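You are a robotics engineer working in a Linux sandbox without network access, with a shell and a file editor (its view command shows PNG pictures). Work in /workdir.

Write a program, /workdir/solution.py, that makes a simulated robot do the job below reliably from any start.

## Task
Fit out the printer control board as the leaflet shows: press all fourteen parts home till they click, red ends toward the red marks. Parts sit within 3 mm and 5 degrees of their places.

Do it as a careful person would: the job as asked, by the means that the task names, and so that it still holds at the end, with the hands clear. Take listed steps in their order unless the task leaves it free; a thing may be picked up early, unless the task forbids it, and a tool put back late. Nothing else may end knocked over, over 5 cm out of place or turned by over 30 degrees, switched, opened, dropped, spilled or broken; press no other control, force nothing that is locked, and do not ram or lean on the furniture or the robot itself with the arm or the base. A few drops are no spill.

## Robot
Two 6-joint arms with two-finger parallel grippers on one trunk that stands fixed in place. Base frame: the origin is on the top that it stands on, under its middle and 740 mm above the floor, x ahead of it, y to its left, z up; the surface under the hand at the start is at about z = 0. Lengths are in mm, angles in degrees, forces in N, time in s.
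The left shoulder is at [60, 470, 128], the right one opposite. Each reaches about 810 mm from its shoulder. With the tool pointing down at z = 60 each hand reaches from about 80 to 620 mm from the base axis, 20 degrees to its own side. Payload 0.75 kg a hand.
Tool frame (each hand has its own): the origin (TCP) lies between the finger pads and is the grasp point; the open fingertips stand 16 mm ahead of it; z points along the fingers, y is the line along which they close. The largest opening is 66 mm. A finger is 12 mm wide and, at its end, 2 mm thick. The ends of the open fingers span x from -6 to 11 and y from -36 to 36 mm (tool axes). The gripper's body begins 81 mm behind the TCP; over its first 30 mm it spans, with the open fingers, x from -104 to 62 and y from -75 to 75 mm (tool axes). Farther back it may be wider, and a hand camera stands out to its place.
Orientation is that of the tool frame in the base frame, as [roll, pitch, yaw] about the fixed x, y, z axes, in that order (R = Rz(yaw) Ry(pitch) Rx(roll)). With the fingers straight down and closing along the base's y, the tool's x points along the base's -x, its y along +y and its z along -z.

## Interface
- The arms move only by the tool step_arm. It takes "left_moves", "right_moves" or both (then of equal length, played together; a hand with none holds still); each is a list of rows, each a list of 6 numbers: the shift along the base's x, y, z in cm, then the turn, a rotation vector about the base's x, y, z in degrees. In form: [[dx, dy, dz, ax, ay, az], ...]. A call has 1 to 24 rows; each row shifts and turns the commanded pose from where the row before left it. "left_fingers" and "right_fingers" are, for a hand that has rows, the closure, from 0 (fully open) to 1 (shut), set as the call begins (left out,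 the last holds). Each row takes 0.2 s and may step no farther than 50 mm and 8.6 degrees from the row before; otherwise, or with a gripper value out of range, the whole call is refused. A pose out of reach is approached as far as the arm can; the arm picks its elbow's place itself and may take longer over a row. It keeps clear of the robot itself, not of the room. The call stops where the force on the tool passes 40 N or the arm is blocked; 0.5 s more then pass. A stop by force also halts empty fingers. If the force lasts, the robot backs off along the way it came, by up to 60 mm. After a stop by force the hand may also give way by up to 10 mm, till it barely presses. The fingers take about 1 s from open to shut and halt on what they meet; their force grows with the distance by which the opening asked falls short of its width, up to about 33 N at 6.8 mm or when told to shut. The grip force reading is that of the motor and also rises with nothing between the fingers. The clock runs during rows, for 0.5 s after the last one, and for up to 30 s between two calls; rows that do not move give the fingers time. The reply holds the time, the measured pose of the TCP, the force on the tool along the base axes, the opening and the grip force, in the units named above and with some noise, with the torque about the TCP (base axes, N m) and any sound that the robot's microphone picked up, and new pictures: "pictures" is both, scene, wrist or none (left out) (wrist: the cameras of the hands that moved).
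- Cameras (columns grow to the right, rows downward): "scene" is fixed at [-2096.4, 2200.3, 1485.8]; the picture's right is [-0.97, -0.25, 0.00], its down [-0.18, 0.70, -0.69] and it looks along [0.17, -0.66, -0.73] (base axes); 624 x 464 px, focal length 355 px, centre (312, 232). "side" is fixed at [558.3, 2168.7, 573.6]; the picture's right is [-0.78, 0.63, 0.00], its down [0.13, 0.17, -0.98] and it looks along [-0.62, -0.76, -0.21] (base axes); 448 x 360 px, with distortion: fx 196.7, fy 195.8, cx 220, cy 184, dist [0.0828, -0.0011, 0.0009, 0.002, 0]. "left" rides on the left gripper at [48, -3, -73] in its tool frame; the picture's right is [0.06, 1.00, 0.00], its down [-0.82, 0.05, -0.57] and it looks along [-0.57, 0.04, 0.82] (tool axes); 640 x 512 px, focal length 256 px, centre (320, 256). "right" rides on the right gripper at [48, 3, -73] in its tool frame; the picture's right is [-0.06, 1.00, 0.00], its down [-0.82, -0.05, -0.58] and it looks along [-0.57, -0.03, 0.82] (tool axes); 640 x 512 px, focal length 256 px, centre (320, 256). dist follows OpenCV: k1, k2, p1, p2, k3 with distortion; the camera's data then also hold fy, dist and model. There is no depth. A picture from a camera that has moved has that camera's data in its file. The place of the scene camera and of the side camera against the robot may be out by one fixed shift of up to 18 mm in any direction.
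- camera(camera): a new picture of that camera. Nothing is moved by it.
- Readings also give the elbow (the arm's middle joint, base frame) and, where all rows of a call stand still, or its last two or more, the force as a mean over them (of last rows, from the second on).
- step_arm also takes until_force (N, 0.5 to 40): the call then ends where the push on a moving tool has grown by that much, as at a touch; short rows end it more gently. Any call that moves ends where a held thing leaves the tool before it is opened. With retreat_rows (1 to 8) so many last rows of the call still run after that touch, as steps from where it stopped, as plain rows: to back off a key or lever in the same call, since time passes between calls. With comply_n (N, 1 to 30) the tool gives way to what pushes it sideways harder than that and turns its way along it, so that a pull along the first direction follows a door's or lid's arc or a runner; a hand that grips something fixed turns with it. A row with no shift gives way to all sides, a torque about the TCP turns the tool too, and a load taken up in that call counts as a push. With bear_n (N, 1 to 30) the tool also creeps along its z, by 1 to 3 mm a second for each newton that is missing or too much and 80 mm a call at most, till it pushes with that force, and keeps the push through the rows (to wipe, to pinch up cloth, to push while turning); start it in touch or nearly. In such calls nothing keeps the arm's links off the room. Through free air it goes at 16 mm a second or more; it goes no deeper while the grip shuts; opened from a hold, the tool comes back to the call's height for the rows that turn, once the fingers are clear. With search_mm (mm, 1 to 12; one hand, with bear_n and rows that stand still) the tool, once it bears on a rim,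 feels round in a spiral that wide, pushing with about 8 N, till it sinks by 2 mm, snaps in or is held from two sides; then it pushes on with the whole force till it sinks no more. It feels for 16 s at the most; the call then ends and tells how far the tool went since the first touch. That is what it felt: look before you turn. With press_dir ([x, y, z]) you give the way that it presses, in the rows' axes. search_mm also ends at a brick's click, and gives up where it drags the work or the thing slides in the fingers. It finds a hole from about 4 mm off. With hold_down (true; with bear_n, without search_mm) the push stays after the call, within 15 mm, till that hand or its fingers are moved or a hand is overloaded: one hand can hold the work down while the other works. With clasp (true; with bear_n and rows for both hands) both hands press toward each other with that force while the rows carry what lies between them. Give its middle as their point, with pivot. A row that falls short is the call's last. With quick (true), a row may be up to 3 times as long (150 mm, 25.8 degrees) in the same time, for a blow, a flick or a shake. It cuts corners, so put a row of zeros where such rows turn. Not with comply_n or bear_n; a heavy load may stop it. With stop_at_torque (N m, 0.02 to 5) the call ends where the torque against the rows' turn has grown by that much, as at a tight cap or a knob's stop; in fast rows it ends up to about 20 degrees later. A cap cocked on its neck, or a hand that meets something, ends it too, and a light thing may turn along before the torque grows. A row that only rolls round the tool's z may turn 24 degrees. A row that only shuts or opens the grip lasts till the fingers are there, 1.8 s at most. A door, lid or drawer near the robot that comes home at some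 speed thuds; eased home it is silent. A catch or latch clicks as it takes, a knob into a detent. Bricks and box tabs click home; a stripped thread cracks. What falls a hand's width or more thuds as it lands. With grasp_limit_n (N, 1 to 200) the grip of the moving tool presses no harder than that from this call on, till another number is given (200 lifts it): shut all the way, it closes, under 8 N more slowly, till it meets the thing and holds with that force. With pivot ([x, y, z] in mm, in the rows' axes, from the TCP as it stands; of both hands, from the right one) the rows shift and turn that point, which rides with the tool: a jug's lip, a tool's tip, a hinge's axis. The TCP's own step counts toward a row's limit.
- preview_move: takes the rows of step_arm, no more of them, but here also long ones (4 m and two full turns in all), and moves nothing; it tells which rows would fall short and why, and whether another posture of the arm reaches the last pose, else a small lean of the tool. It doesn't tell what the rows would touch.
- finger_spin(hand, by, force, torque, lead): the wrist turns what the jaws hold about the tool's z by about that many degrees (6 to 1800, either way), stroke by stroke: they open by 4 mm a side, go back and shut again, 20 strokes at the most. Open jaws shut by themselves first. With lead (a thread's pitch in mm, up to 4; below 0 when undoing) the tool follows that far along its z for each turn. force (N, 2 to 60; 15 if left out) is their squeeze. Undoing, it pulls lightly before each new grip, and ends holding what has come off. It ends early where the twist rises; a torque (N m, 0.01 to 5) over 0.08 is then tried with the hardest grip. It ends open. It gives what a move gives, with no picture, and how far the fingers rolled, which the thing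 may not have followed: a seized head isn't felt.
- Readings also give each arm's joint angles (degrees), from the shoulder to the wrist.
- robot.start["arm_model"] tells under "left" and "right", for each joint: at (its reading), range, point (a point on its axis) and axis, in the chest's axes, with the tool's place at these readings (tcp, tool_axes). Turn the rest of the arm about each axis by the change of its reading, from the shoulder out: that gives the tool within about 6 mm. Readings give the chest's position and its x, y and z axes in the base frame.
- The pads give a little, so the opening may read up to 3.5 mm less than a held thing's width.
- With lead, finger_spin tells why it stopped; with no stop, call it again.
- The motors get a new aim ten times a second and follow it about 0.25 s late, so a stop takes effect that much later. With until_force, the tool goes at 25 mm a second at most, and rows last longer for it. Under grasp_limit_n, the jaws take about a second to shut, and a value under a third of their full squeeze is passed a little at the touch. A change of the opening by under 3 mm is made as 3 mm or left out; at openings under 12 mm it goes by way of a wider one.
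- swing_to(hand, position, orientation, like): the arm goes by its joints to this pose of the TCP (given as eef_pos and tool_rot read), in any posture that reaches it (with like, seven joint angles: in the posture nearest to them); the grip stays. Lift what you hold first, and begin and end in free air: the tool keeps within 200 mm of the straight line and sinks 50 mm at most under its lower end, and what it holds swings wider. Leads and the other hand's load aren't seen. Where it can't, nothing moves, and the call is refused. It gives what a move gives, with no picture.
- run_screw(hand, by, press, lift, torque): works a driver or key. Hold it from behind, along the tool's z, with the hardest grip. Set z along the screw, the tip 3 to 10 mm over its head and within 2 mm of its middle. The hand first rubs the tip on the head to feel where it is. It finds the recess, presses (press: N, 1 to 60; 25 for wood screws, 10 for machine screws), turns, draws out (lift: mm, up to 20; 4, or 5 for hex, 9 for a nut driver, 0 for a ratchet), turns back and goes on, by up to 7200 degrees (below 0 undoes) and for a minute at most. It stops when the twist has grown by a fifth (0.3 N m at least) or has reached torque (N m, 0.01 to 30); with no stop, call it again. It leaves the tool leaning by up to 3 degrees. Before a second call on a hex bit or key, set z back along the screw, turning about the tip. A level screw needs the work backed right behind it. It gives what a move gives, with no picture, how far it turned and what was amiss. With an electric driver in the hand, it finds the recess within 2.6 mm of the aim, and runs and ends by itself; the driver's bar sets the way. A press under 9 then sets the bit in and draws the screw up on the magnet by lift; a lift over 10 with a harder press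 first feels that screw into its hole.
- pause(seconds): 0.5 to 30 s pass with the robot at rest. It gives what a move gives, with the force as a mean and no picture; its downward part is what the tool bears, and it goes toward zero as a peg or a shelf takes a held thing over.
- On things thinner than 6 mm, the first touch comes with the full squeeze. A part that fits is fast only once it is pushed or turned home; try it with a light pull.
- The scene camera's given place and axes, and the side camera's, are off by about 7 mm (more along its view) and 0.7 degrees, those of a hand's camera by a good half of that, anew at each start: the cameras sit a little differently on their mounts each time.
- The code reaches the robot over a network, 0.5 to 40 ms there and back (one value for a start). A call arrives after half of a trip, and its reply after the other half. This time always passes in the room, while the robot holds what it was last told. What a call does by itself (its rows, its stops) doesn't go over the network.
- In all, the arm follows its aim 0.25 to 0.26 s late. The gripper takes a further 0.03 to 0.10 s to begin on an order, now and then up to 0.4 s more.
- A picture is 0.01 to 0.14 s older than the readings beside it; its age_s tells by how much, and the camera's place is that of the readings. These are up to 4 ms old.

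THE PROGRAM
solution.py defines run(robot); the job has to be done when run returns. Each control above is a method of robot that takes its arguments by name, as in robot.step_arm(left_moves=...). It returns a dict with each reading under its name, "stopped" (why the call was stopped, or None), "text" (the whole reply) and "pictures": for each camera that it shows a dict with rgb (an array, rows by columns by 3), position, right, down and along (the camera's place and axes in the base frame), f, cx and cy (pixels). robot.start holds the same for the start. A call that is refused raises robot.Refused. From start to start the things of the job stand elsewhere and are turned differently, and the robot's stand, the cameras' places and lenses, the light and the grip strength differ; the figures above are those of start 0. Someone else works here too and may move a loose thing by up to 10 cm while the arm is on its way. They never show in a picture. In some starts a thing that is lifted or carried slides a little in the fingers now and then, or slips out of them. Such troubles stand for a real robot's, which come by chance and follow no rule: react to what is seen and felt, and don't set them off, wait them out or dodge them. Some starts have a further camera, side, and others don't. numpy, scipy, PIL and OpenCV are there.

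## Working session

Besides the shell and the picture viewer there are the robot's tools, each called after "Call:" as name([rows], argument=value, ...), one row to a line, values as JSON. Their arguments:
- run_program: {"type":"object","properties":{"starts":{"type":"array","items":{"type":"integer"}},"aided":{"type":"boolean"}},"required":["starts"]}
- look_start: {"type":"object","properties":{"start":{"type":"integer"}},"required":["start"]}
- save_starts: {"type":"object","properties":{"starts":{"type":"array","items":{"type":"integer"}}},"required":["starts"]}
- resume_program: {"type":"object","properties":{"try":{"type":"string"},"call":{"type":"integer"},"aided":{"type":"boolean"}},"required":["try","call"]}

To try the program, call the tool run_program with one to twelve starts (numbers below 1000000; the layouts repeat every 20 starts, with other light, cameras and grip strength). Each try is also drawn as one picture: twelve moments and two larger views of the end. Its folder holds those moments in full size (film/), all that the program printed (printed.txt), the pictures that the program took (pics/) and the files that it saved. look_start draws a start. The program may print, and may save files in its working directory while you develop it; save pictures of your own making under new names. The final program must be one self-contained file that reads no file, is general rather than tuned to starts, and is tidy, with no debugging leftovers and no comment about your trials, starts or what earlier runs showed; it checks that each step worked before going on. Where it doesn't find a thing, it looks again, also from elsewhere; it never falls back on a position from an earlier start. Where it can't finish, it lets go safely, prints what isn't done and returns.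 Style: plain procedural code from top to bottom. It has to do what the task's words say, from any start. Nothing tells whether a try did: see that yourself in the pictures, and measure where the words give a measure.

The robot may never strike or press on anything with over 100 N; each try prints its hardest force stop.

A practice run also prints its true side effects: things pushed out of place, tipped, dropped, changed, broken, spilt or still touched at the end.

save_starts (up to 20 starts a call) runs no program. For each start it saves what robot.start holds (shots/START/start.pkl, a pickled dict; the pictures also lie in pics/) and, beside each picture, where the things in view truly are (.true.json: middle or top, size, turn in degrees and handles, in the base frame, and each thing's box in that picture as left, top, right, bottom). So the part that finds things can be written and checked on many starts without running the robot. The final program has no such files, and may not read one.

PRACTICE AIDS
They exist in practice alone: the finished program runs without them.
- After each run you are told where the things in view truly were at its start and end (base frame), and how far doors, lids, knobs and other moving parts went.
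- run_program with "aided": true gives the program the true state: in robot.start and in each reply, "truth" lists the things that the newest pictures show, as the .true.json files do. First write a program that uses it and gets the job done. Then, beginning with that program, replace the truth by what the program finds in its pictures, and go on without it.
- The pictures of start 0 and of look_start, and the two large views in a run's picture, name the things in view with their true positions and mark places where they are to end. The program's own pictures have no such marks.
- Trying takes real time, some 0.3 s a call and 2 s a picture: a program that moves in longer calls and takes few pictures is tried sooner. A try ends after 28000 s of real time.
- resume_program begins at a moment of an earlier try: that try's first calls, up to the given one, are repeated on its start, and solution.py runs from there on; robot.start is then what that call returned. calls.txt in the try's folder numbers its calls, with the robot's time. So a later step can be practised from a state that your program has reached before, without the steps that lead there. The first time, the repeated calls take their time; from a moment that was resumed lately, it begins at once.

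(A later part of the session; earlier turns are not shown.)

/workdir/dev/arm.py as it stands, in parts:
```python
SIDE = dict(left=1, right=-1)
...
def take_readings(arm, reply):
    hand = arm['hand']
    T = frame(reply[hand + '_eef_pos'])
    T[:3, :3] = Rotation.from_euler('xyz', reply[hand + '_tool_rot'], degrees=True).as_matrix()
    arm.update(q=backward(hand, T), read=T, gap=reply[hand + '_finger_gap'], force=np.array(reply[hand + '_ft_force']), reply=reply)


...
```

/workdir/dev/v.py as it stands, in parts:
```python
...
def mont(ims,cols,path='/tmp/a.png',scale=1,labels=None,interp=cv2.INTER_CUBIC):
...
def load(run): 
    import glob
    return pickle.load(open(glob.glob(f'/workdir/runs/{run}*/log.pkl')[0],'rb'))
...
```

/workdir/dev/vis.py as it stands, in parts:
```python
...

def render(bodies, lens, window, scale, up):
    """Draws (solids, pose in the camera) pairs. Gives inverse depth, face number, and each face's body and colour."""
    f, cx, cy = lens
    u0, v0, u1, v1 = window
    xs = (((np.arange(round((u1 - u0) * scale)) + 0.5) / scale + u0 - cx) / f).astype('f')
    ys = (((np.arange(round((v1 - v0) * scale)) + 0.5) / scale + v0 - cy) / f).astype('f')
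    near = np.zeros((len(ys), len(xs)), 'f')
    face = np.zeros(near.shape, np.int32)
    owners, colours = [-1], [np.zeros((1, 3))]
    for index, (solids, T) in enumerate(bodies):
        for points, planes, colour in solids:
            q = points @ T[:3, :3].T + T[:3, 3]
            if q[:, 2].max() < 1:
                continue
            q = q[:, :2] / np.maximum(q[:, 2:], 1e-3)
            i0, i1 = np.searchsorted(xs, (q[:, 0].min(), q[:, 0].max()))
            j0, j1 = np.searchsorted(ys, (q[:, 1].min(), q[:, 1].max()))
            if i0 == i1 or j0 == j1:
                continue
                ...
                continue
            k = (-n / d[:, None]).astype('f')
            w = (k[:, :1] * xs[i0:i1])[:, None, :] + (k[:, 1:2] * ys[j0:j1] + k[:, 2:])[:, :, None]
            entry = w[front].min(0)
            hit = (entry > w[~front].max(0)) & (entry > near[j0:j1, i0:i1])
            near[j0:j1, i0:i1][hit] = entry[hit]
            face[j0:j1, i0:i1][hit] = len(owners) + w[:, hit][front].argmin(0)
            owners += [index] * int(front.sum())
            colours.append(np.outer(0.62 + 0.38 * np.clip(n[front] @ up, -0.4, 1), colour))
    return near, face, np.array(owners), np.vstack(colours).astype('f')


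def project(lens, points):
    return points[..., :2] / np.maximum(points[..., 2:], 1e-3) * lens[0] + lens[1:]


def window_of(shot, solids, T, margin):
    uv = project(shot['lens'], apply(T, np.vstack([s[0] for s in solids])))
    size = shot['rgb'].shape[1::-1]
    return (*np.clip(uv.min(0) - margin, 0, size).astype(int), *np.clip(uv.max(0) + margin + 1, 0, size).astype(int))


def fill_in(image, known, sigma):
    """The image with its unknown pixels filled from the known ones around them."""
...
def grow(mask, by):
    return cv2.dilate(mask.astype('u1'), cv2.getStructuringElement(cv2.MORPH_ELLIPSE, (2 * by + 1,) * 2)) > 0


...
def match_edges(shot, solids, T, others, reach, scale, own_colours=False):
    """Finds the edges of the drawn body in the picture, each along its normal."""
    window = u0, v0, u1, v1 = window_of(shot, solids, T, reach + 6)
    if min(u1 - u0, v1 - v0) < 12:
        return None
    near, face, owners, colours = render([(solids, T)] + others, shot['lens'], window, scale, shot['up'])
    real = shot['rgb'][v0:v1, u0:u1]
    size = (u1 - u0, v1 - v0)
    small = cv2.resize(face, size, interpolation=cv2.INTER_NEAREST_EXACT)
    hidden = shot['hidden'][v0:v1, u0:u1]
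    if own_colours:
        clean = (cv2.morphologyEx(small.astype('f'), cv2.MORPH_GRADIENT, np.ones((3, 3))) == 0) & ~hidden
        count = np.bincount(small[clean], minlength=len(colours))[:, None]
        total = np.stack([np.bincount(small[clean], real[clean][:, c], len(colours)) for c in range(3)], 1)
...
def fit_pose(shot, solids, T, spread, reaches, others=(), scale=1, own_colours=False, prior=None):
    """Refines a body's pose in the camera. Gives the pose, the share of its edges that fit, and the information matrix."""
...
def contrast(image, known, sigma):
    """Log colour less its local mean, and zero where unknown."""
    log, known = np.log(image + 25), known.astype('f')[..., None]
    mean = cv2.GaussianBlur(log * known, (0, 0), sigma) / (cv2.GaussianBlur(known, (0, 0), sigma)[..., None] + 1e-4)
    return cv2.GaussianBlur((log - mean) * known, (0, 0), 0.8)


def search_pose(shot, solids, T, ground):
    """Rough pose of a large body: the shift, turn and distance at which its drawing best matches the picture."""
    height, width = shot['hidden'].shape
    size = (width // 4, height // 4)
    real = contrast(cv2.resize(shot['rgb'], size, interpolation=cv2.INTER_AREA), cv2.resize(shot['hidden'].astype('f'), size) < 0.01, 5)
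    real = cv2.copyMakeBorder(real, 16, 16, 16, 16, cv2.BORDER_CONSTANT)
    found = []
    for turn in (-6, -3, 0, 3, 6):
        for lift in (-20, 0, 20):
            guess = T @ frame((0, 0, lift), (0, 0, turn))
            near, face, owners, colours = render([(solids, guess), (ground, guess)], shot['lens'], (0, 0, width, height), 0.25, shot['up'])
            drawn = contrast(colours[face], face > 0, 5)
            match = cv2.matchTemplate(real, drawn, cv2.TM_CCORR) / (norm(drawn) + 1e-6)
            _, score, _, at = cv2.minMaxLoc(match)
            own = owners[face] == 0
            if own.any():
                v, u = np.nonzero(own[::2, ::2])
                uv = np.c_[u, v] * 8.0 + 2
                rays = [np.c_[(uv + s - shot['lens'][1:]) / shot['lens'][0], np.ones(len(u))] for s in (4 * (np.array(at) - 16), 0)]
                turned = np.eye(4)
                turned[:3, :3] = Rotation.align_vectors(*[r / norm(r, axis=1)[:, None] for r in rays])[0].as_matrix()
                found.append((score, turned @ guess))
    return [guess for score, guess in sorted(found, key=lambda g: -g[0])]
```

View /tmp/a.png

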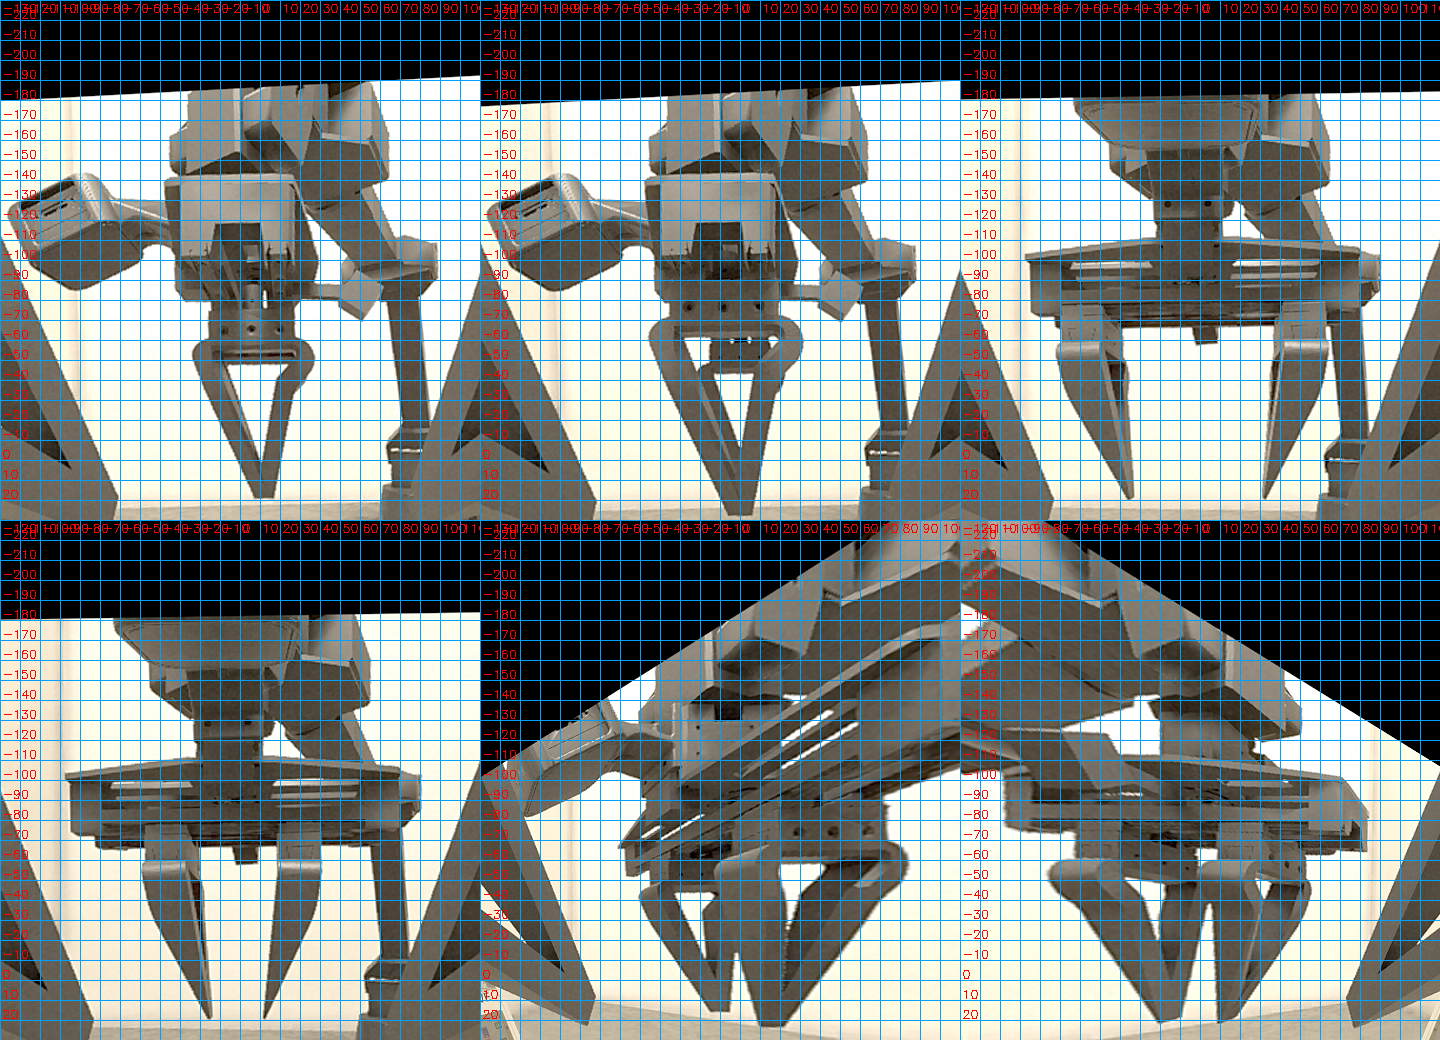

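```bash
cd /workdir && mkdir -p src && cat > src/a_geo.py <<'EOF'
import cv2
import numpy as np
from scipy.spatial import ConvexHull
from scipy.spatial.transform import Rotation

inv = np.linalg.inv
norm = np.linalg.norm


# Poses and solids. Lengths are in mm, angles in degrees; a pose is a 4 x 4 matrix.

def frame(p=(0, 0, 0), turn=(0, 0, 0)):
    """Pose from a shift and a rotation vector."""
    T = np.eye(4)
    T[:3, :3] = cv2.Rodrigues(np.radians(np.array(turn, float)))[0]
    T[:3, 3] = p
    return T


def twist(T):
    """Shift and rotation vector of a pose, as six numbers."""
    return np.r_[T[:3, 3], Rotation.from_matrix(T[:3, :3]).as_rotvec(degrees=True)]


def apply(T, points):
    return np.asarray(points, float) @ T[:3, :3].T + T[:3, 3]


def raised(T, by):
    return frame((0, 0, by)) @ T


def hull(points, paint):
    """A convex solid: its corners, its face planes and its paint."""
    points = np.array(points, float)
    return points, np.unique(ConvexHull(points).equations.round(4) + 0.0, axis=0), paint


def box(x, y, sx, sy, z0, z1, paint, bevel=0.0):
    half = np.array([sx, sy, z1 - z0]) / 2
    corners = np.array([(a, b, c) for a in (-1, 1) for b in (-1, 1) for c in (-1, 1)])
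    cuts = bevel * (1 - np.eye(3)) if bevel else np.zeros((1, 3))
    return hull(np.vstack([corners * (half - cut) for cut in cuts]) + (x, y, (z0 + z1) / 2), paint)


def drum(x, y, diameter, z0, z1, paint, sides=16):
    angles = np.arange(sides) * 2 * np.pi / sides
    return hull([(x + diameter / 2 * np.cos(a), y + diameter / 2 * np.sin(a), z) for a in angles for z in (z0, z1)], paint)


def shell(x, y, sx, sy, wall, z0, z1, paint):
    return ([box(x + a * (sx - wall) / 2, y, wall, sy, z0, z1, paint) for a in (-1, 1)]
            + [box(x, y + a * (sy - wall) / 2, sx - 2 * wall, wall, z0, z1, paint) for a in (-1, 1)])


def corners_of(solids):
    return np.vstack([solid[0] for solid in solids])
EOF
cat > src/b_models.py <<'EOF'


# What the things look like.

BLACK, SILVER, RED, YELLOW, GREEN, BLUE, PURPLE, LIME, ORANGE, GOLD, SOCKET, PRINT, WOOD, MAT = range(14)
PAINTS = np.array([(48, 45, 43), (190, 180, 165), (215, 48, 42), (245, 212, 55), (75, 170, 75), (52, 95, 180), (105, 45, 110),
                   (155, 170, 100), (225, 115, 55), (190, 140, 60), (75, 72, 70), (215, 205, 185), (205, 175, 115), (80, 100, 130)], 'f')


def header(count, y, top):
    """Two rows of pins with their plastic strips."""
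    return ([box(0, s * y, 2.54 * count, 2.5, top - 4.1, top - 1.6, BLACK) for s in (-1, 1)]
            + [box((k - (count - 1) / 2) * 2.54, s * y, 0.7, 0.7, 0, top + 0.4, GOLD) for s in (-1, 1) for k in range(count)])


def fuse(paint):
    return [box(0, 0, 19, 5.2, 6.6, 19, paint, 0.6)] + [box(s * 4.4, 0, 5.2, 0.8, 0, 7, SILVER) for s in (-1, 1)]


KINDS = {
    'display': dict(size=(46, 32, 16), key=LIME, fine=header(12, 14, 10.5), solids=[
        box(0, 0, 46, 32, 8.9, 10.5, BLUE), box(-2, 0, 37.5, 22, 10.5, 15.7, BLACK), box(-2, 0, 34.5, 20, 15.7, 15.9, LIME),
        box(20.4, 0, 4.3, 17, 10.5, 12.5, RED)]),
    'processor': dict(size=(53, 26, 14), key=RED, fine=header(15, 11.43, 10.5), solids=[
        box(0.5, 0, 52, 26, 8.9, 10.5, BLACK), box(7, 0, 17, 17, 10.5, 13.7, SILVER), box(22, 0, 6, 17, 10.5, 12.5, RED),
        box(-23, 0, 7, 8, 10.5, 13.5, SILVER)]),
    'driver': dict(size=(20.6, 15.6, 23), key=BLUE, fine=header(8, 6.35, 10.5), solids=[
        box(0, 0, 20.6, 15.6, 8.9, 10.5, PURPLE), box(-2, 0, 12.5, 10, 10.5, 13, BLUE), box(7.8, 0, 4, 9, 10.5, 12.5, RED),
        *[box(-2, 2.25 * k, 12.5, 1, 13, 23, BLUE) for k in range(-2, 3)]]),
    'relay': dict(size=(22, 16, 30), key=BLUE, fine=[], solids=[
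        box(0, 0, 22, 16, 8, 30, BLUE, 0.7), *[box(6 * s, 0, 0.8, 6.3, 0, 8, GOLD) for s in (-1, 1)]]),
    'yellow fuse': dict(size=(19, 5.2, 19), key=YELLOW, fine=[], solids=fuse(YELLOW)),
    'red fuse': dict(size=(19, 5.2, 19), key=RED, fine=[], solids=fuse(RED)),
    'knob': dict(size=(18, 18, 16), key=SILVER, fine=[], solids=[drum(0, 0, 18, 0, 15.7, BLACK), drum(0, 0, 14, 15.7, 16, SILVER)]),
    'terminal': dict(size=(17, 14, 24), key=GREEN, fine=[], solids=[
        box(0, 0, 17, 14, 8, 23.5, GREEN, 0.6), box(0, 0, 14, 6.5, 0, 8, GREEN, 0.5),
        *[box(5 * k, 4.2 * s, 2.8, 2.8, 23.5, 24 if s else 23.6, ORANGE if s else BLACK) for k in (-1, 0, 1) for s in (-1, 0, 1)]])}

BOARD = [box(-4.8, 0, 134, 229.6, -18, -9, WOOD), box(0, 0, 124, 208, -1.6, 0, PRINT),
         box(-42, -35, 18, 4, 0, 0.1, RED), box(-2, -56, 18, 4, 0, 0.1, RED),
         box(-38, 80, 14, 26, 0, 0.1, YELLOW), box(-4, 80, 14, 26, 0, 0.1, RED),
         box(-38, 80, 6.8, 20.4, 0, 8.5, SOCKET), box(-4, 80, 6.8, 20.4, 0, 8.5, SOCKET),
         box(-56, -8, 5.6, 33.4, 0, 8.4, SOCKET), box(-28, -8, 5.6, 33.4, 0, 8.4, SOCKET),
         box(-13.4, -26, 5.6, 41.1, 0, 8.4, SOCKET), box(9.4, -26, 5.6, 41.1, 0, 8.4, SOCKET),
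         box(-42, -52, 12, 12, 0, 7, SILVER), drum(-42, -52, 5, 7, 20, SILVER, 8),
         *[solid for y in (75, 37, -1, -39) for solid in (
             box(18, y, 4, 14, 0, 0.1, RED), drum(34, y, 5, 0, 6, SOCKET, 8),
             box(34, y - 6.35, 23.3, 5.6, 0, 8.4, SOCKET), box(34, y + 6.35, 23.3, 5.6, 0, 8.4, SOCKET))],
         *[box(x, y, 15.2, 9.6, 0, 10, SOCKET) for x in (-10, -42) for y in (36, 48)],
         *[solid for x in (40, 2, -36) for solid in shell(x, -84, 11.4, 19.4, 2.4, 0, 10, GREEN)]]
GROUND = [box(0, 30, 220, 330, -19, -18, MAT)]


def fingers(gap):
    """The two fingers in the tool's frame."""
    solids = []
    for s in (-1, 1):
        for edge, slant, width, widening, thickening in ((8.29, 0.194, -9.6, 0, 0.448), (-1.63, -0.379, 9, -0.011, 0.422)):
            solids.append(hull([(edge + slant * d + w * (width + widening * d), s * (gap / 2 + y), 16 - d) for d in (0, 54) for w in (0, 1)
                                for y in (0.105 * d, 1.44 + thickening * d)], BLACK))
        solids.append(hull([(x, s * (gap / 2 + y), z) for y in (5, 26) for x, z in ((8, -28), (17, -28), (27, -42), (27, -58), (8, -58))], BLACK))
        solids.append(box(-4, s * (gap / 2 + 15), 48, 22, -72, -38, BLACK))
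    return solids
EOF
python3 - <<'EOF'
s=open('/workdir/dev/vis.py').read()
s='\n\n# Drawing the models and fitting them to pictures.\n\n'+s[s.index('def render('):]
s=s.replace('''Gives inverse depth, face number, and each face's body and colour.''','''Gives inverse depth, face number, and each face's body, paint and shade.''')
s=s.replace("owners, colours = [-1], [np.zeros((1, 3))]","owners, paints, shades = [-1], [0], [0]")
s=s.replace("for points, planes, colour in solids:","for points, planes, paint in solids:")
s=s.replace("            colours.append(np.outer(0.62 + 0.38 * np.clip(n[front] @ up, -0.4, 1), colour))\n    return near, face, np.array(owners), np.vstack(colours).astype('f')",
"            paints += [paint] * int(front.sum())\n            shades += list(0.62 + 0.38 * np.clip(n[front] @ up, -0.4, 1))\n    return near, face, np.array(owners), np.array(paints), np.array(shades, 'f')[:, None]")
s=s.replace("np.vstack([s[0] for s in solids])","corners_of(solids)")
s=s.replace("near, face, owners, colours = render([(solids, T)] + others, shot['lens'], window, scale, shot['up'])","near, face, owners, paints, shades = render([(solids, T)] + others, shot['lens'], window, scale, shot['up'])\n    colours = PAINTS[paints] * shades")
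s=s.replace("near, face, owners, colours = render([(solids, guess), (ground","near, face, owners, paints, shades = render([(solids, guess), (ground").replace("contrast(colours[face], face > 0, 5)","contrast((PAINTS[paints] * shades)[face], face > 0, 5)")
open('/workdir/src/c_vis.py','w').write(s)
s=open('/workdir/dev/arm.py').read()
open('/workdir/src/e_arm.py','w').write('\n\n# Moving an arm.\n\n'+s)
EOF
cat > src/d_find.py <<'EOF'


# Finding loose parts.

UPRIGHT, ON_FACE, ON_END = (0, 0, 0), (90, 0, 0), (0, 90, 0)
RESTS = {'display': [(UPRIGHT, 360)], 'processor': [(UPRIGHT, 360)], 'driver': [(UPRIGHT, 360)], 'knob': [(UPRIGHT, 1)],
         'relay': [(UPRIGHT, 180), (ON_FACE, 360), (ON_END, 360)], 'terminal': [(UPRIGHT, 180), (ON_FACE, 360), (ON_END, 360)],
         'yellow fuse': [(ON_FACE, 360)], 'red fuse': [(ON_FACE, 360)]}


def middle(kind, T):
    return apply(T, (0, 0, KINDS[kind]['size'][2] / 2))


def resting(kind, rest, place, yaw):
    """Pose of a part that rests this way with the middle of its footprint at this place."""
    size = np.array(KINDS[kind]['size'])
    T = frame(turn=rest) @ frame((0, 0, -size[2] / 2))
    return frame(place, (0, 0, yaw)) @ raised(T, abs(T[2, :3]) @ size / 2)


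def evidence(shot, span):
    """For each paint, how much better it explains each pixel than the surroundings of that span in pixels do."""
    image = cv2.GaussianBlur(shot['rgb'], (0, 0), 0.6)
    size = image.shape[1::-1]
    small = cv2.resize(image, None, fx=0.25, fy=0.25, interpolation=cv2.INTER_AREA)
    known = cv2.resize(shot['hidden'].astype('f'), small.shape[1::-1], interpolation=cv2.INTER_AREA) == 0
    small = np.where(known[..., None], small, fill_in(small, known, 3)).astype('u1')
    plain = cv2.resize(cv2.medianBlur(small, int(span / 8) * 2 + 1), size)
    change = np.log((image + 20) / (plain.astype('f') + 20))
    light = change.mean(2)
    tint = ((change - light[..., None]) ** 2).sum(2)
    strange = np.minimum(tint / 0.07 ** 2 + (light / np.where(light > 0, 0.12, 0.2)) ** 2, 10)
    colours = np.stack(np.meshgrid(*[np.arange(4, 256, 8.0)] * 3, indexing='ij'), -1).reshape(-1, 3)
    costs = np.full((len(colours), GOLD + 1), 8.0)
    for paint in range(GOLD + 1):
        for gain in np.exp(np.arange(-1, 0.5, 0.08)):
            for glare in (0, 10, 22, 36, 52, 70, 90, 115, 145, 180):
                change = np.log((colours + 20) / (np.minimum(gain * PAINTS[paint] + glare * np.array([1, 0.96, 0.9]), 255) + 20))
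                cost = (change ** 2).sum(1) / 0.11 ** 2 + (np.log(gain / 0.85) / 0.36) ** 2 + (glare / 14) ** 0.6
                costs[:, paint] = np.minimum(costs[:, paint], cost)
    return strange, costs
EOF
cat > dev/lib.py <<'EOF'
import sys,glob,json,pickle,time
for f in sorted(glob.glob('/workdir/src/[a-y]_*.py')): exec(compile(open(f).read(),f,'exec'))
from v import mont,plot,load,pic,ortho
np.set_printoptions(suppress=True,precision=2,linewidth=190)
def camT(p):
    T=np.eye(4); T[:3,:3]=Rotation.from_matrix(np.array([p['right'],p['down'],p['along']]).T).as_matrix(); T[:3,3]=p['position']; return T
def overlay(shot,bodies,window=None,s=2,col=(0,255,255),gamma=.75):
    H,W=shot['rgb'].shape[:2]; u0,v0,u1,v1=window=window or (0,0,W,H)
    near,face,ow,pa,sh=render(bodies,shot['lens'],window,s,shot['up'])
    im=255*(cv2.resize(shot['rgb'][v0:v1,u0:u1],face.shape[::-1],interpolation=cv2.INTER_CUBIC).clip(0,255)/255)**gamma
    e=np.zeros(face.shape,bool); c=(PAINTS[pa]*sh*(1+ow[:,None]*.2))[face]
    e[:,1:]|=abs(c[:,1:]-c[:,:-1]).sum(2)>20; e[1:]|=abs(c[1:]-c[:-1]).sum(2)>20
    im[e]=.4*im[e]+.6*np.array(col); return im.astype('u1')
def fit_to(im,n): return cv2.resize(im,None,fx=n/max(im.shape),fy=n/max(im.shape),interpolation=cv2.INTER_AREA)
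EOF
python3 - <<'EOF'
s=open('/workdir/src/d_find.py').read()
a=s.index("    colours = np.stack(np.meshgrid")
s=s[:a]+'''    cells = np.clip(image / 8, 0, 31).astype(int)
    return (strange[..., None] - PAINT_COSTS[cells[..., 0], cells[..., 1], cells[..., 2]]).astype('f') * ~shot['hidden'][..., None]


def ground_point(shot, uv, height):
    ray = shot['pose'][:3, :3] @ np.r_[(np.array(uv) - shot['lens'][1:]) / shot['lens'][0], 1]
    return shot['pose'][:3, 3] + ray * (height - shot['pose'][2, 3]) / min(ray[2], -0.05)


def overlap(shot, maps, kind, T, reach):
    """Slides the drawn part over the evidence. Gives the best sum in square mm, its mean, and the pose shifted level to there."""
    solids, C = KINDS[kind]['solids'], inv(shot['pose'])
    centre = apply(C, middle(kind, T))
    pixels = shot['lens'][0] / centre[2]
    scale = 1 if pixels < 1.6 else 0.5
    u0, v0, u1, v1 = window_of(shot, solids, C @ T, 1)
    u0, v0, u1, v1 = u0 // 2 * 2, v0 // 2 * 2, u1 // 2 * 2, v1 // 2 * 2
    if min(u1 - u0, v1 - v0) < 6:
        return -1e9, 0, T
    near, face, owners, paints, shades = render([(solids, C @ T)], shot['lens'], (u0, v0, u1, v1), scale, shot['up'])
    slide = min(int(reach * pixels * scale) + 1, 40)
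    patch = maps[scale][int(v0 * scale) + 40 - slide:int(v1 * scale) + 40 + slide, int(u0 * scale) + 40 - slide:int(u1 * scale) + 40 + slide]
    drawn = np.where(face > 0, paints[face], -1)
    total = sum(cv2.matchTemplate(np.ascontiguousarray(patch[..., paint]), (drawn == paint).astype('f'), cv2.TM_CCORR) for paint in set(paints[1:]))
    _, best, _, at = cv2.minMaxLoc(total + np.zeros((2 * slide + 1,) * 2, 'f'))
    place = ground_point(shot, project(shot['lens'], centre) + (np.array(at) - slide) / scale, middle(kind, T)[2])
    return best / (pixels * scale) ** 2, best / max((face > 0).sum(), 1), frame(place - middle(kind, T)) @ T


def find_parts(shot, kinds, floor, wanted):
    """Parts of these kinds in a picture, at places that pass the test 'wanted', the best supported first."""
    height = shot['pose'][2, 3] - floor
    pixels = shot['lens'][0] / height
    full = evidence(shot, 75 * pixels)
    half = full[::2, ::2] / 4 + full[1::2, ::2] / 4 + full[::2, 1::2] / 4 + full[1::2, 1::2] / 4
    maps = {scale: np.pad(m, ((40, 40), (40, 40), (0, 0))) for scale, m in ((1, full), (0.5, half))}
    found = []
    for kind in kinds:
        key = KINDS[kind]['key']
        spot = corners_of([s for s in KINDS[kind]['solids'] if s[2] == key]).mean(0)
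        blobs = cv2.GaussianBlur(np.maximum(full[..., key], 0), (0, 0), (1.5 if kind == 'processor' else 3.5) * pixels)
        peaks = (blobs == cv2.dilate(blobs, np.ones((int(16 * pixels),) * 2))) & (blobs > 1.5)
        for v, u in sorted(zip(*np.nonzero(peaks)), key=lambda at: -blobs[at])[:14]:
            if not wanted(ground_point(shot, (u, v), floor + 10)):
                continue
            tried = []
            for rest, period in RESTS[kind]:
                for yaw in range(0, period, 20):
                    T = resting(kind, rest, (0, 0, floor), yaw)
                    T = frame(ground_point(shot, (u, v), apply(T, spot)[2]) - apply(T, spot)) @ T
                    tried.append(overlap(shot, maps, kind, T, 7))
            score, mean, T = max(tried, key=lambda t: t[0])
            if mean < 0.5:
                continue
            for turn in (8, -8, 4, -4):
                about = frame(middle(kind, T))
                score, mean, T = max((score, mean, T), overlap(shot, maps, kind, about @ frame(turn=(0, 0, turn)) @ inv(about) @ T, 2), key=lambda t: t[0])
            found.append(dict(kind=kind, pose=T, score=score, mean=mean))
    return without_doubles(found)


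def without_doubles(found):
    kept = []
    for part in sorted(found, key=lambda p: -p['score']):
        if not any(covers(other, part) for other in kept):
            kept.append(part)
    return kept


def covers(part, other):
    """Whether the other's middle lies in or close to this part."""
    size = np.array(KINDS[part['kind']]['size'])
    at = middle(other['kind'], other['pose'])
    at[2] = middle(part['kind'], part['pose'])[2]
    return (abs(apply(inv(part['pose']), at) - (0, 0, size[2] / 2)) < size / 2 + 4).all()
'''
s=s.replace('''def middle(kind''','''def paint_costs():
    """For each colour, on a grid, and each paint: how unlikely that paint is to look so, with shade and glare."""
    colours = np.log(np.stack(np.meshgrid(*[np.arange(24, 276, 8, 'f')] * 3, indexing='ij'), -1))
    costs = np.full((32, 32, 32, GOLD + 1), 8, 'f')
    for paint in range(GOLD + 1):
        for gain in np.exp(np.arange(-1, 0.5, 0.1)):
            for glare in (0, 10, 22, 36, 52, 70, 90, 115, 145, 180):
                seen = np.log(np.minimum(gain * PAINTS[paint] + glare * np.array([1, 0.96, 0.9]), 255) + 20).astype('f')
                cost = ((colours - seen) ** 2).sum(-1) / 0.11 ** 2 + (np.log(gain / 0.85) / 0.36) ** 2 + (glare / 14) ** 0.6
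                costs[..., paint] = np.minimum(costs[..., paint], cost)
    return costs


PAINT_COSTS = paint_costs()


def middle(kind''',1).replace("np.arange(24, 276, 8, 'f')","np.arange(24, 276, 8, dtype='f')")
open('/workdir/src/d_find.py','w').write(s)
EOF
cat > dev/t_find0.py <<'EOF'
from lib import *
NAME={'stepper driver':'driver','red fuse':'red fuse','yellow fuse':'yellow fuse','plug-in relay':'relay','terminal block':'terminal','processor module':'processor','display module':'display','menu knob':'knob'}
def start_shot(d,h):
    p=d['pictures'][h]; C=camT(p); a=dict(hand=h); take_readings(a,d)
    s=dict(rgb=p['rgb'].astype('f'),lens=np.array([p['f'],p['cx'],p['cy']]),up=C[2,:3],pose=C)
    s['hidden']=grow(render([(fingers(66),inv(C)@a['read'])],s['lens'],(0,0,640,512),1,s['up'])[1]>0,14); s['hidden'][235:]=True
    return s
if __name__=='__main__':
  ims=[];lab=[]
  for k in map(int,sys.argv[1:]):
    d=pickle.load(open(f'/workdir/shots/{k}/start.pkl','rb'))
    for h in SIDE:
        s=start_shot(d,h); t0=time.time()
        best=max([fit_pose(s,BOARD,T,[30,30,30,8,8,8],(12,8,5,3,2)) for y in(-150,-50,50) for T in search_pose(s,BOARD,inv(s['pose'])@frame((340,y,18)),GROUND)[:1]],key=lambda a:a[1])
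        if best[1]<.35: continue
        s['pose']=frame((340,0,18))@inv(best[0]); s['up']=s['pose'][2,:3]
        s['hidden']|=grow(render([(BOARD,best[0])],s['lens'],(0,0,640,512),1,s['up'])[1]>0,2); t1=time.time()
        F=find_parts(s,KINDS,0,lambda p:p[0]<530 and abs(p[1])<330); t2=time.time()
        TR=[t for t in json.load(open(f'/workdir/shots/{k}/pics/000_{h}.true.json'))['things'] if t['name'] in NAME and 'box' in t]; out=[]
        for f in F:
            uv=project(s['lens'],apply(inv(s['pose']),middle(f['kind'],f['pose']))); m=[t for t in TR if t['box'][0]-3<uv[0]<t['box'][2]+3 and t['box'][1]-3<uv[1]<t['box'][3]+3]
            ok=bool(m) and NAME[m[0]['name']]==f['kind'] and (m[0]['tilt']>45)==(f['pose'][2,2]<.5)
            for t in m: t['hit']=1
            out.append(f"{'' if ok else '!!'}{f['kind'][:3]} {f['score']:.0f}/{f['mean']:.1f}")
            if (not ok and f['mean']>1.5) or (ok and f['mean']<2.5):
                b=(KINDS[f['kind']]['solids'],inv(s['pose'])@f['pose']); ims.append(fit_to(overlay(s,[b],window_of(s,*b,8),4),140)); lab.append(out[-1])
        print(k,h,f'{best[1]:.2f} {t2-t1:.1f}s',' '.join(out),'MISS',[(t['name'][:5],t['box']) for t in TR if 'hit' not in t and not s['hidden'][min(511,(t['box'][1]+t['box'][3])//2),min(639,(t['box'][0]+t['box'][2])//2)]],flush=True)
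  mont(ims[:60],10,labels=lab)
EOF
./py dev/t_find0.py 0 1 2 3 4 6 7 8 9 10
```

```text
0 left 0.78 1.6s !!pro 3829/2.6 rel 3201/5.8 !!red 2056/6.0 !!red 2004/4.9 dri 1669/3.2 !!kno 1328/3.4 !!kno 965/2.1 !!kno 884/2.2 !!kno 827/2.3 !!kno 809/2.2 !!yel 608/1.8 !!yel 572/1.4 !!yel 517/1.3 !!yel 516/1.4 !!yel 471/1.3 !!yel 445/1.2 MISS []
0 right 0.76 2.9s pro 8061/5.1 red 2801/7.2 !!ter 2086/4.5 dri 1537/3.4 !!kno 1526/4.2 !!pro 1518/1.1 !!kno 1415/3.0 !!pro 1259/0.9 !!dis 1196/0.7 dri 992/2.9 !!dis 952/0.6 !!kno 840/2.4 !!kno 810/2.4 !!pro 705/0.6 !!kno 489/1.3 MISS []
1 left 0.81 2.3s dis 12608/6.3 !!pro 4033/2.8 rel 3383/6.5 rel 2544/4.6 !!red 2191/6.2 !!red 1933/5.1 !!kno 605/1.8 !!kno 390/0.9 !!kno 323/0.8 !!kno 314/0.6 !!ter 210/3.0 MISS [('termi', [0, 58, 5, 70])]
1 right 0.73 3.3s !!pro 4306/2.9 !!rel 2832/5.8 !!ter 2134/4.7 !!pro 1337/1.0 !!pro 1050/0.7 !!kno 923/2.6 !!kno 886/1.6 !!rel 804/2.6 !!kno 779/2.4 dri 752/2.3 !!kno 577/1.7 !!kno 569/1.0 MISS [('plug-', [627, 43, 640, 65])]
2 left 0.71 2.3s !!pro 4036/2.8 rel 2681/4.2 yel 2515/5.9 !!red 2345/6.5 !!red 2180/5.5 !!ter 1978/4.3 dri 1803/5.0 dri 1506/4.4 !!dis 1468/1.1 !!kno 1214/2.7 rel 1096/2.7 dri 1095/2.9 !!kno 873/2.3 !!yel 768/2.1 !!yel 592/1.8 !!kno 580/1.6 !!kno 529/1.2 !!red 457/1.4 !!pro 441/1.0 !!yel 435/1.3 MISS []
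2 right 0.79 3.6s dis 12313/6.3 !!ter 2653/5.1 !!kno 2064/5.3 yel 2019/6.2 !!pro 1734/1.3 !!kno 964/2.7 !!kno 924/2.5 !!kno 772/2.3 !!pro 760/0.6 !!kno 530/2.4 !!kno 389/0.7 !!kno 366/0.8 MISS [('stepp', [619, 205, 640, 226])]
3 left 0.78 3.3s !!pro 4151/2.9 !!pro 3835/2.5 !!dis 3697/4.7 dri 2224/4.7 !!red 2190/6.1 !!kno 1714/4.1 !!kno 1621/3.9 !!kno 708/2.0 !!kno 455/1.3 MISS [('displ', [179, 0, 232, 36])]
3 right 0.79 3.0s !!dis 3746/4.3 yel 2643/7.7 !!kno 1272/3.5 !!pro 1157/0.8 !!pro 1103/0.8 !!kno 926/2.7 !!kno 591/1.5 !!kno 427/1.3 !!kno 338/1.1 MISS [('displ', [476, 0, 530, 38])]
4 left 0.80 1.7s dis 6694/4.9 !!pro 5054/3.3 !!pro 4212/3.0 !!rel 3939/5.2 rel 3490/6.3 yel 2774/7.7 !!red 2227/6.4 dri 2149/5.8 !!red 1040/2.2 !!kno 709/1.5 !!kno 559/1.6 !!kno 499/0.9 MISS []
4 right 0.77 1.6s !!rel 4798/4.9 !!pro 3956/3.1 ter 1779/4.3 !!pro 1630/1.2 !!kno 644/2.0 !!kno 621/1.7 !!kno 538/1.5 !!kno 271/0.8 !!kno 267/0.8 !!kno 180/0.8 MISS []
6 left 0.79 0.7s !!dis 3582/2.1 rel 3101/5.5 yel 2869/7.4 dri 2558/5.9 !!kno 2225/3.8 !!rel 2138/2.6 !!red 1927/4.5 !!red 1497/3.9 !!kno 1098/3.2 !!kno 929/2.9 !!yel 671/1.7 !!yel 657/1.7 !!kno 484/1.5 !!kno 470/1.8 MISS [('termi', [53, 121, 83, 139]), ('menu ', [0, 149, 14, 165])]
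6 right 0.74 3.9s !!pro 4990/3.0 rel 3693/5.3 !!ter 3691/5.7 dri 3145/5.7 !!red 2621/6.3 yel 2221/6.1 !!kno 1910/3.8 !!ter 1902/4.3 !!pro 1714/1.3 !!red 1367/4.9 !!pro 1120/0.8 !!kno 920/3.6 dri 847/2.1 !!pro 753/0.6 !!pro 643/1.5 !!kno 393/1.1 !!kno 383/1.1 MISS []
7 left 0.88 0.9s rel 3984/6.6 !!pro 3388/2.4 yel 2828/6.8 !!rel 2445/4.1 dri 2010/5.0 !!red 1919/5.7 !!red 1828/5.2 ter 1585/4.5 dri 1574/4.5 dri 1375/3.9 !!kno 1186/3.4 !!kno 1176/3.2 !!kno 1174/3.3 !!kno 1150/3.0 !!kno 1026/2.9 MISS []
7 right 0.82 3.0s !!rel 3572/4.6 red 2868/7.5 dri 2462/5.3 !!kno 1671/3.7 !!kno 1474/3.8 !!ter 1363/2.3 !!kno 786/1.9 !!yel 663/5.8 MISS []
8 left 0.78 3.3s dis 5175/4.5 rel 3945/6.1 !!pro 3707/2.5 !!red 2167/6.2 dri 2165/6.4 !!kno 1913/5.1 !!red 1759/4.4 !!ter 1048/2.3 !!kno 835/2.3 !!kno 693/3.1 !!pro 641/1.8 !!kno 580/1.6 !!yel 507/1.5 !!kno 445/0.9 !!yel 397/1.3 !!red 304/0.8 !!red 254/0.6 MISS []
8 right 0.75 3.2s pro 7369/5.7 !!pro 6535/4.1 rel 4839/5.6 dri 2684/5.5 ter 2661/5.0 !!pro 2607/2.9 dri 2409/4.6 !!pro 1235/0.9 !!kno 925/2.6 !!kno 836/2.3 !!kno 681/1.5 !!yel 678/6.4 !!kno 442/1.2 !!kno 299/0.7 MISS []
9 left 0.74 3.2s ter 4646/6.9 !!pro 4636/3.0 !!pro 4610/3.4 rel 3167/6.0 !!kno 2659/5.7 !!red 2345/6.5 !!dis 2060/2.9 yel 2010/6.0 !!kno 1532/3.7 !!kno 1002/4.4 !!kno 944/3.2 !!kno 491/0.9 !!kno 483/1.4 !!ter 381/5.0 MISS [('termi', [0, 119, 7, 132])]
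9 right 0.72 3.3s dis 11023/6.4 ter 3574/7.3 !!rel 3384/3.0 ter 3312/7.2 red 3207/7.6 yel 2100/5.5 !!pro 2076/1.2 !!pro 1025/1.8 !!kno 778/2.5 !!kno 715/2.2 !!kno 580/1.7 !!kno 487/1.5 MISS []
10 left 0.88 1.3s dis 6231/4.3 kno 3863/7.3 !!pro 2999/2.2 ter 2077/4.4 rel 1952/3.7 !!red 1733/5.1 ter 1603/3.9 dri 1535/4.8 dri 1358/3.9 !!kno 1081/3.0 !!kno 1068/3.0 !!kno 1029/2.9 !!kno 952/2.4 !!kno 933/2.5 MISS [('termi', [0, 178, 5, 192])]
10 right 0.74 3.4s dis 8754/5.6 !!pro 3172/2.6 yel 2954/7.2 kno 2688/7.3 dri 2575/5.1 dri 2555/4.7 !!kno 2068/4.5 ter 1952/3.9 !!kno 1319/3.2 !!pro 1230/1.0 !!red 935/2.6 !!pro 901/1.4 !!kno 871/3.8 !!ter 619/1.3 !!kno 583/1.4 !!dri 261/0.7 MISS []
```

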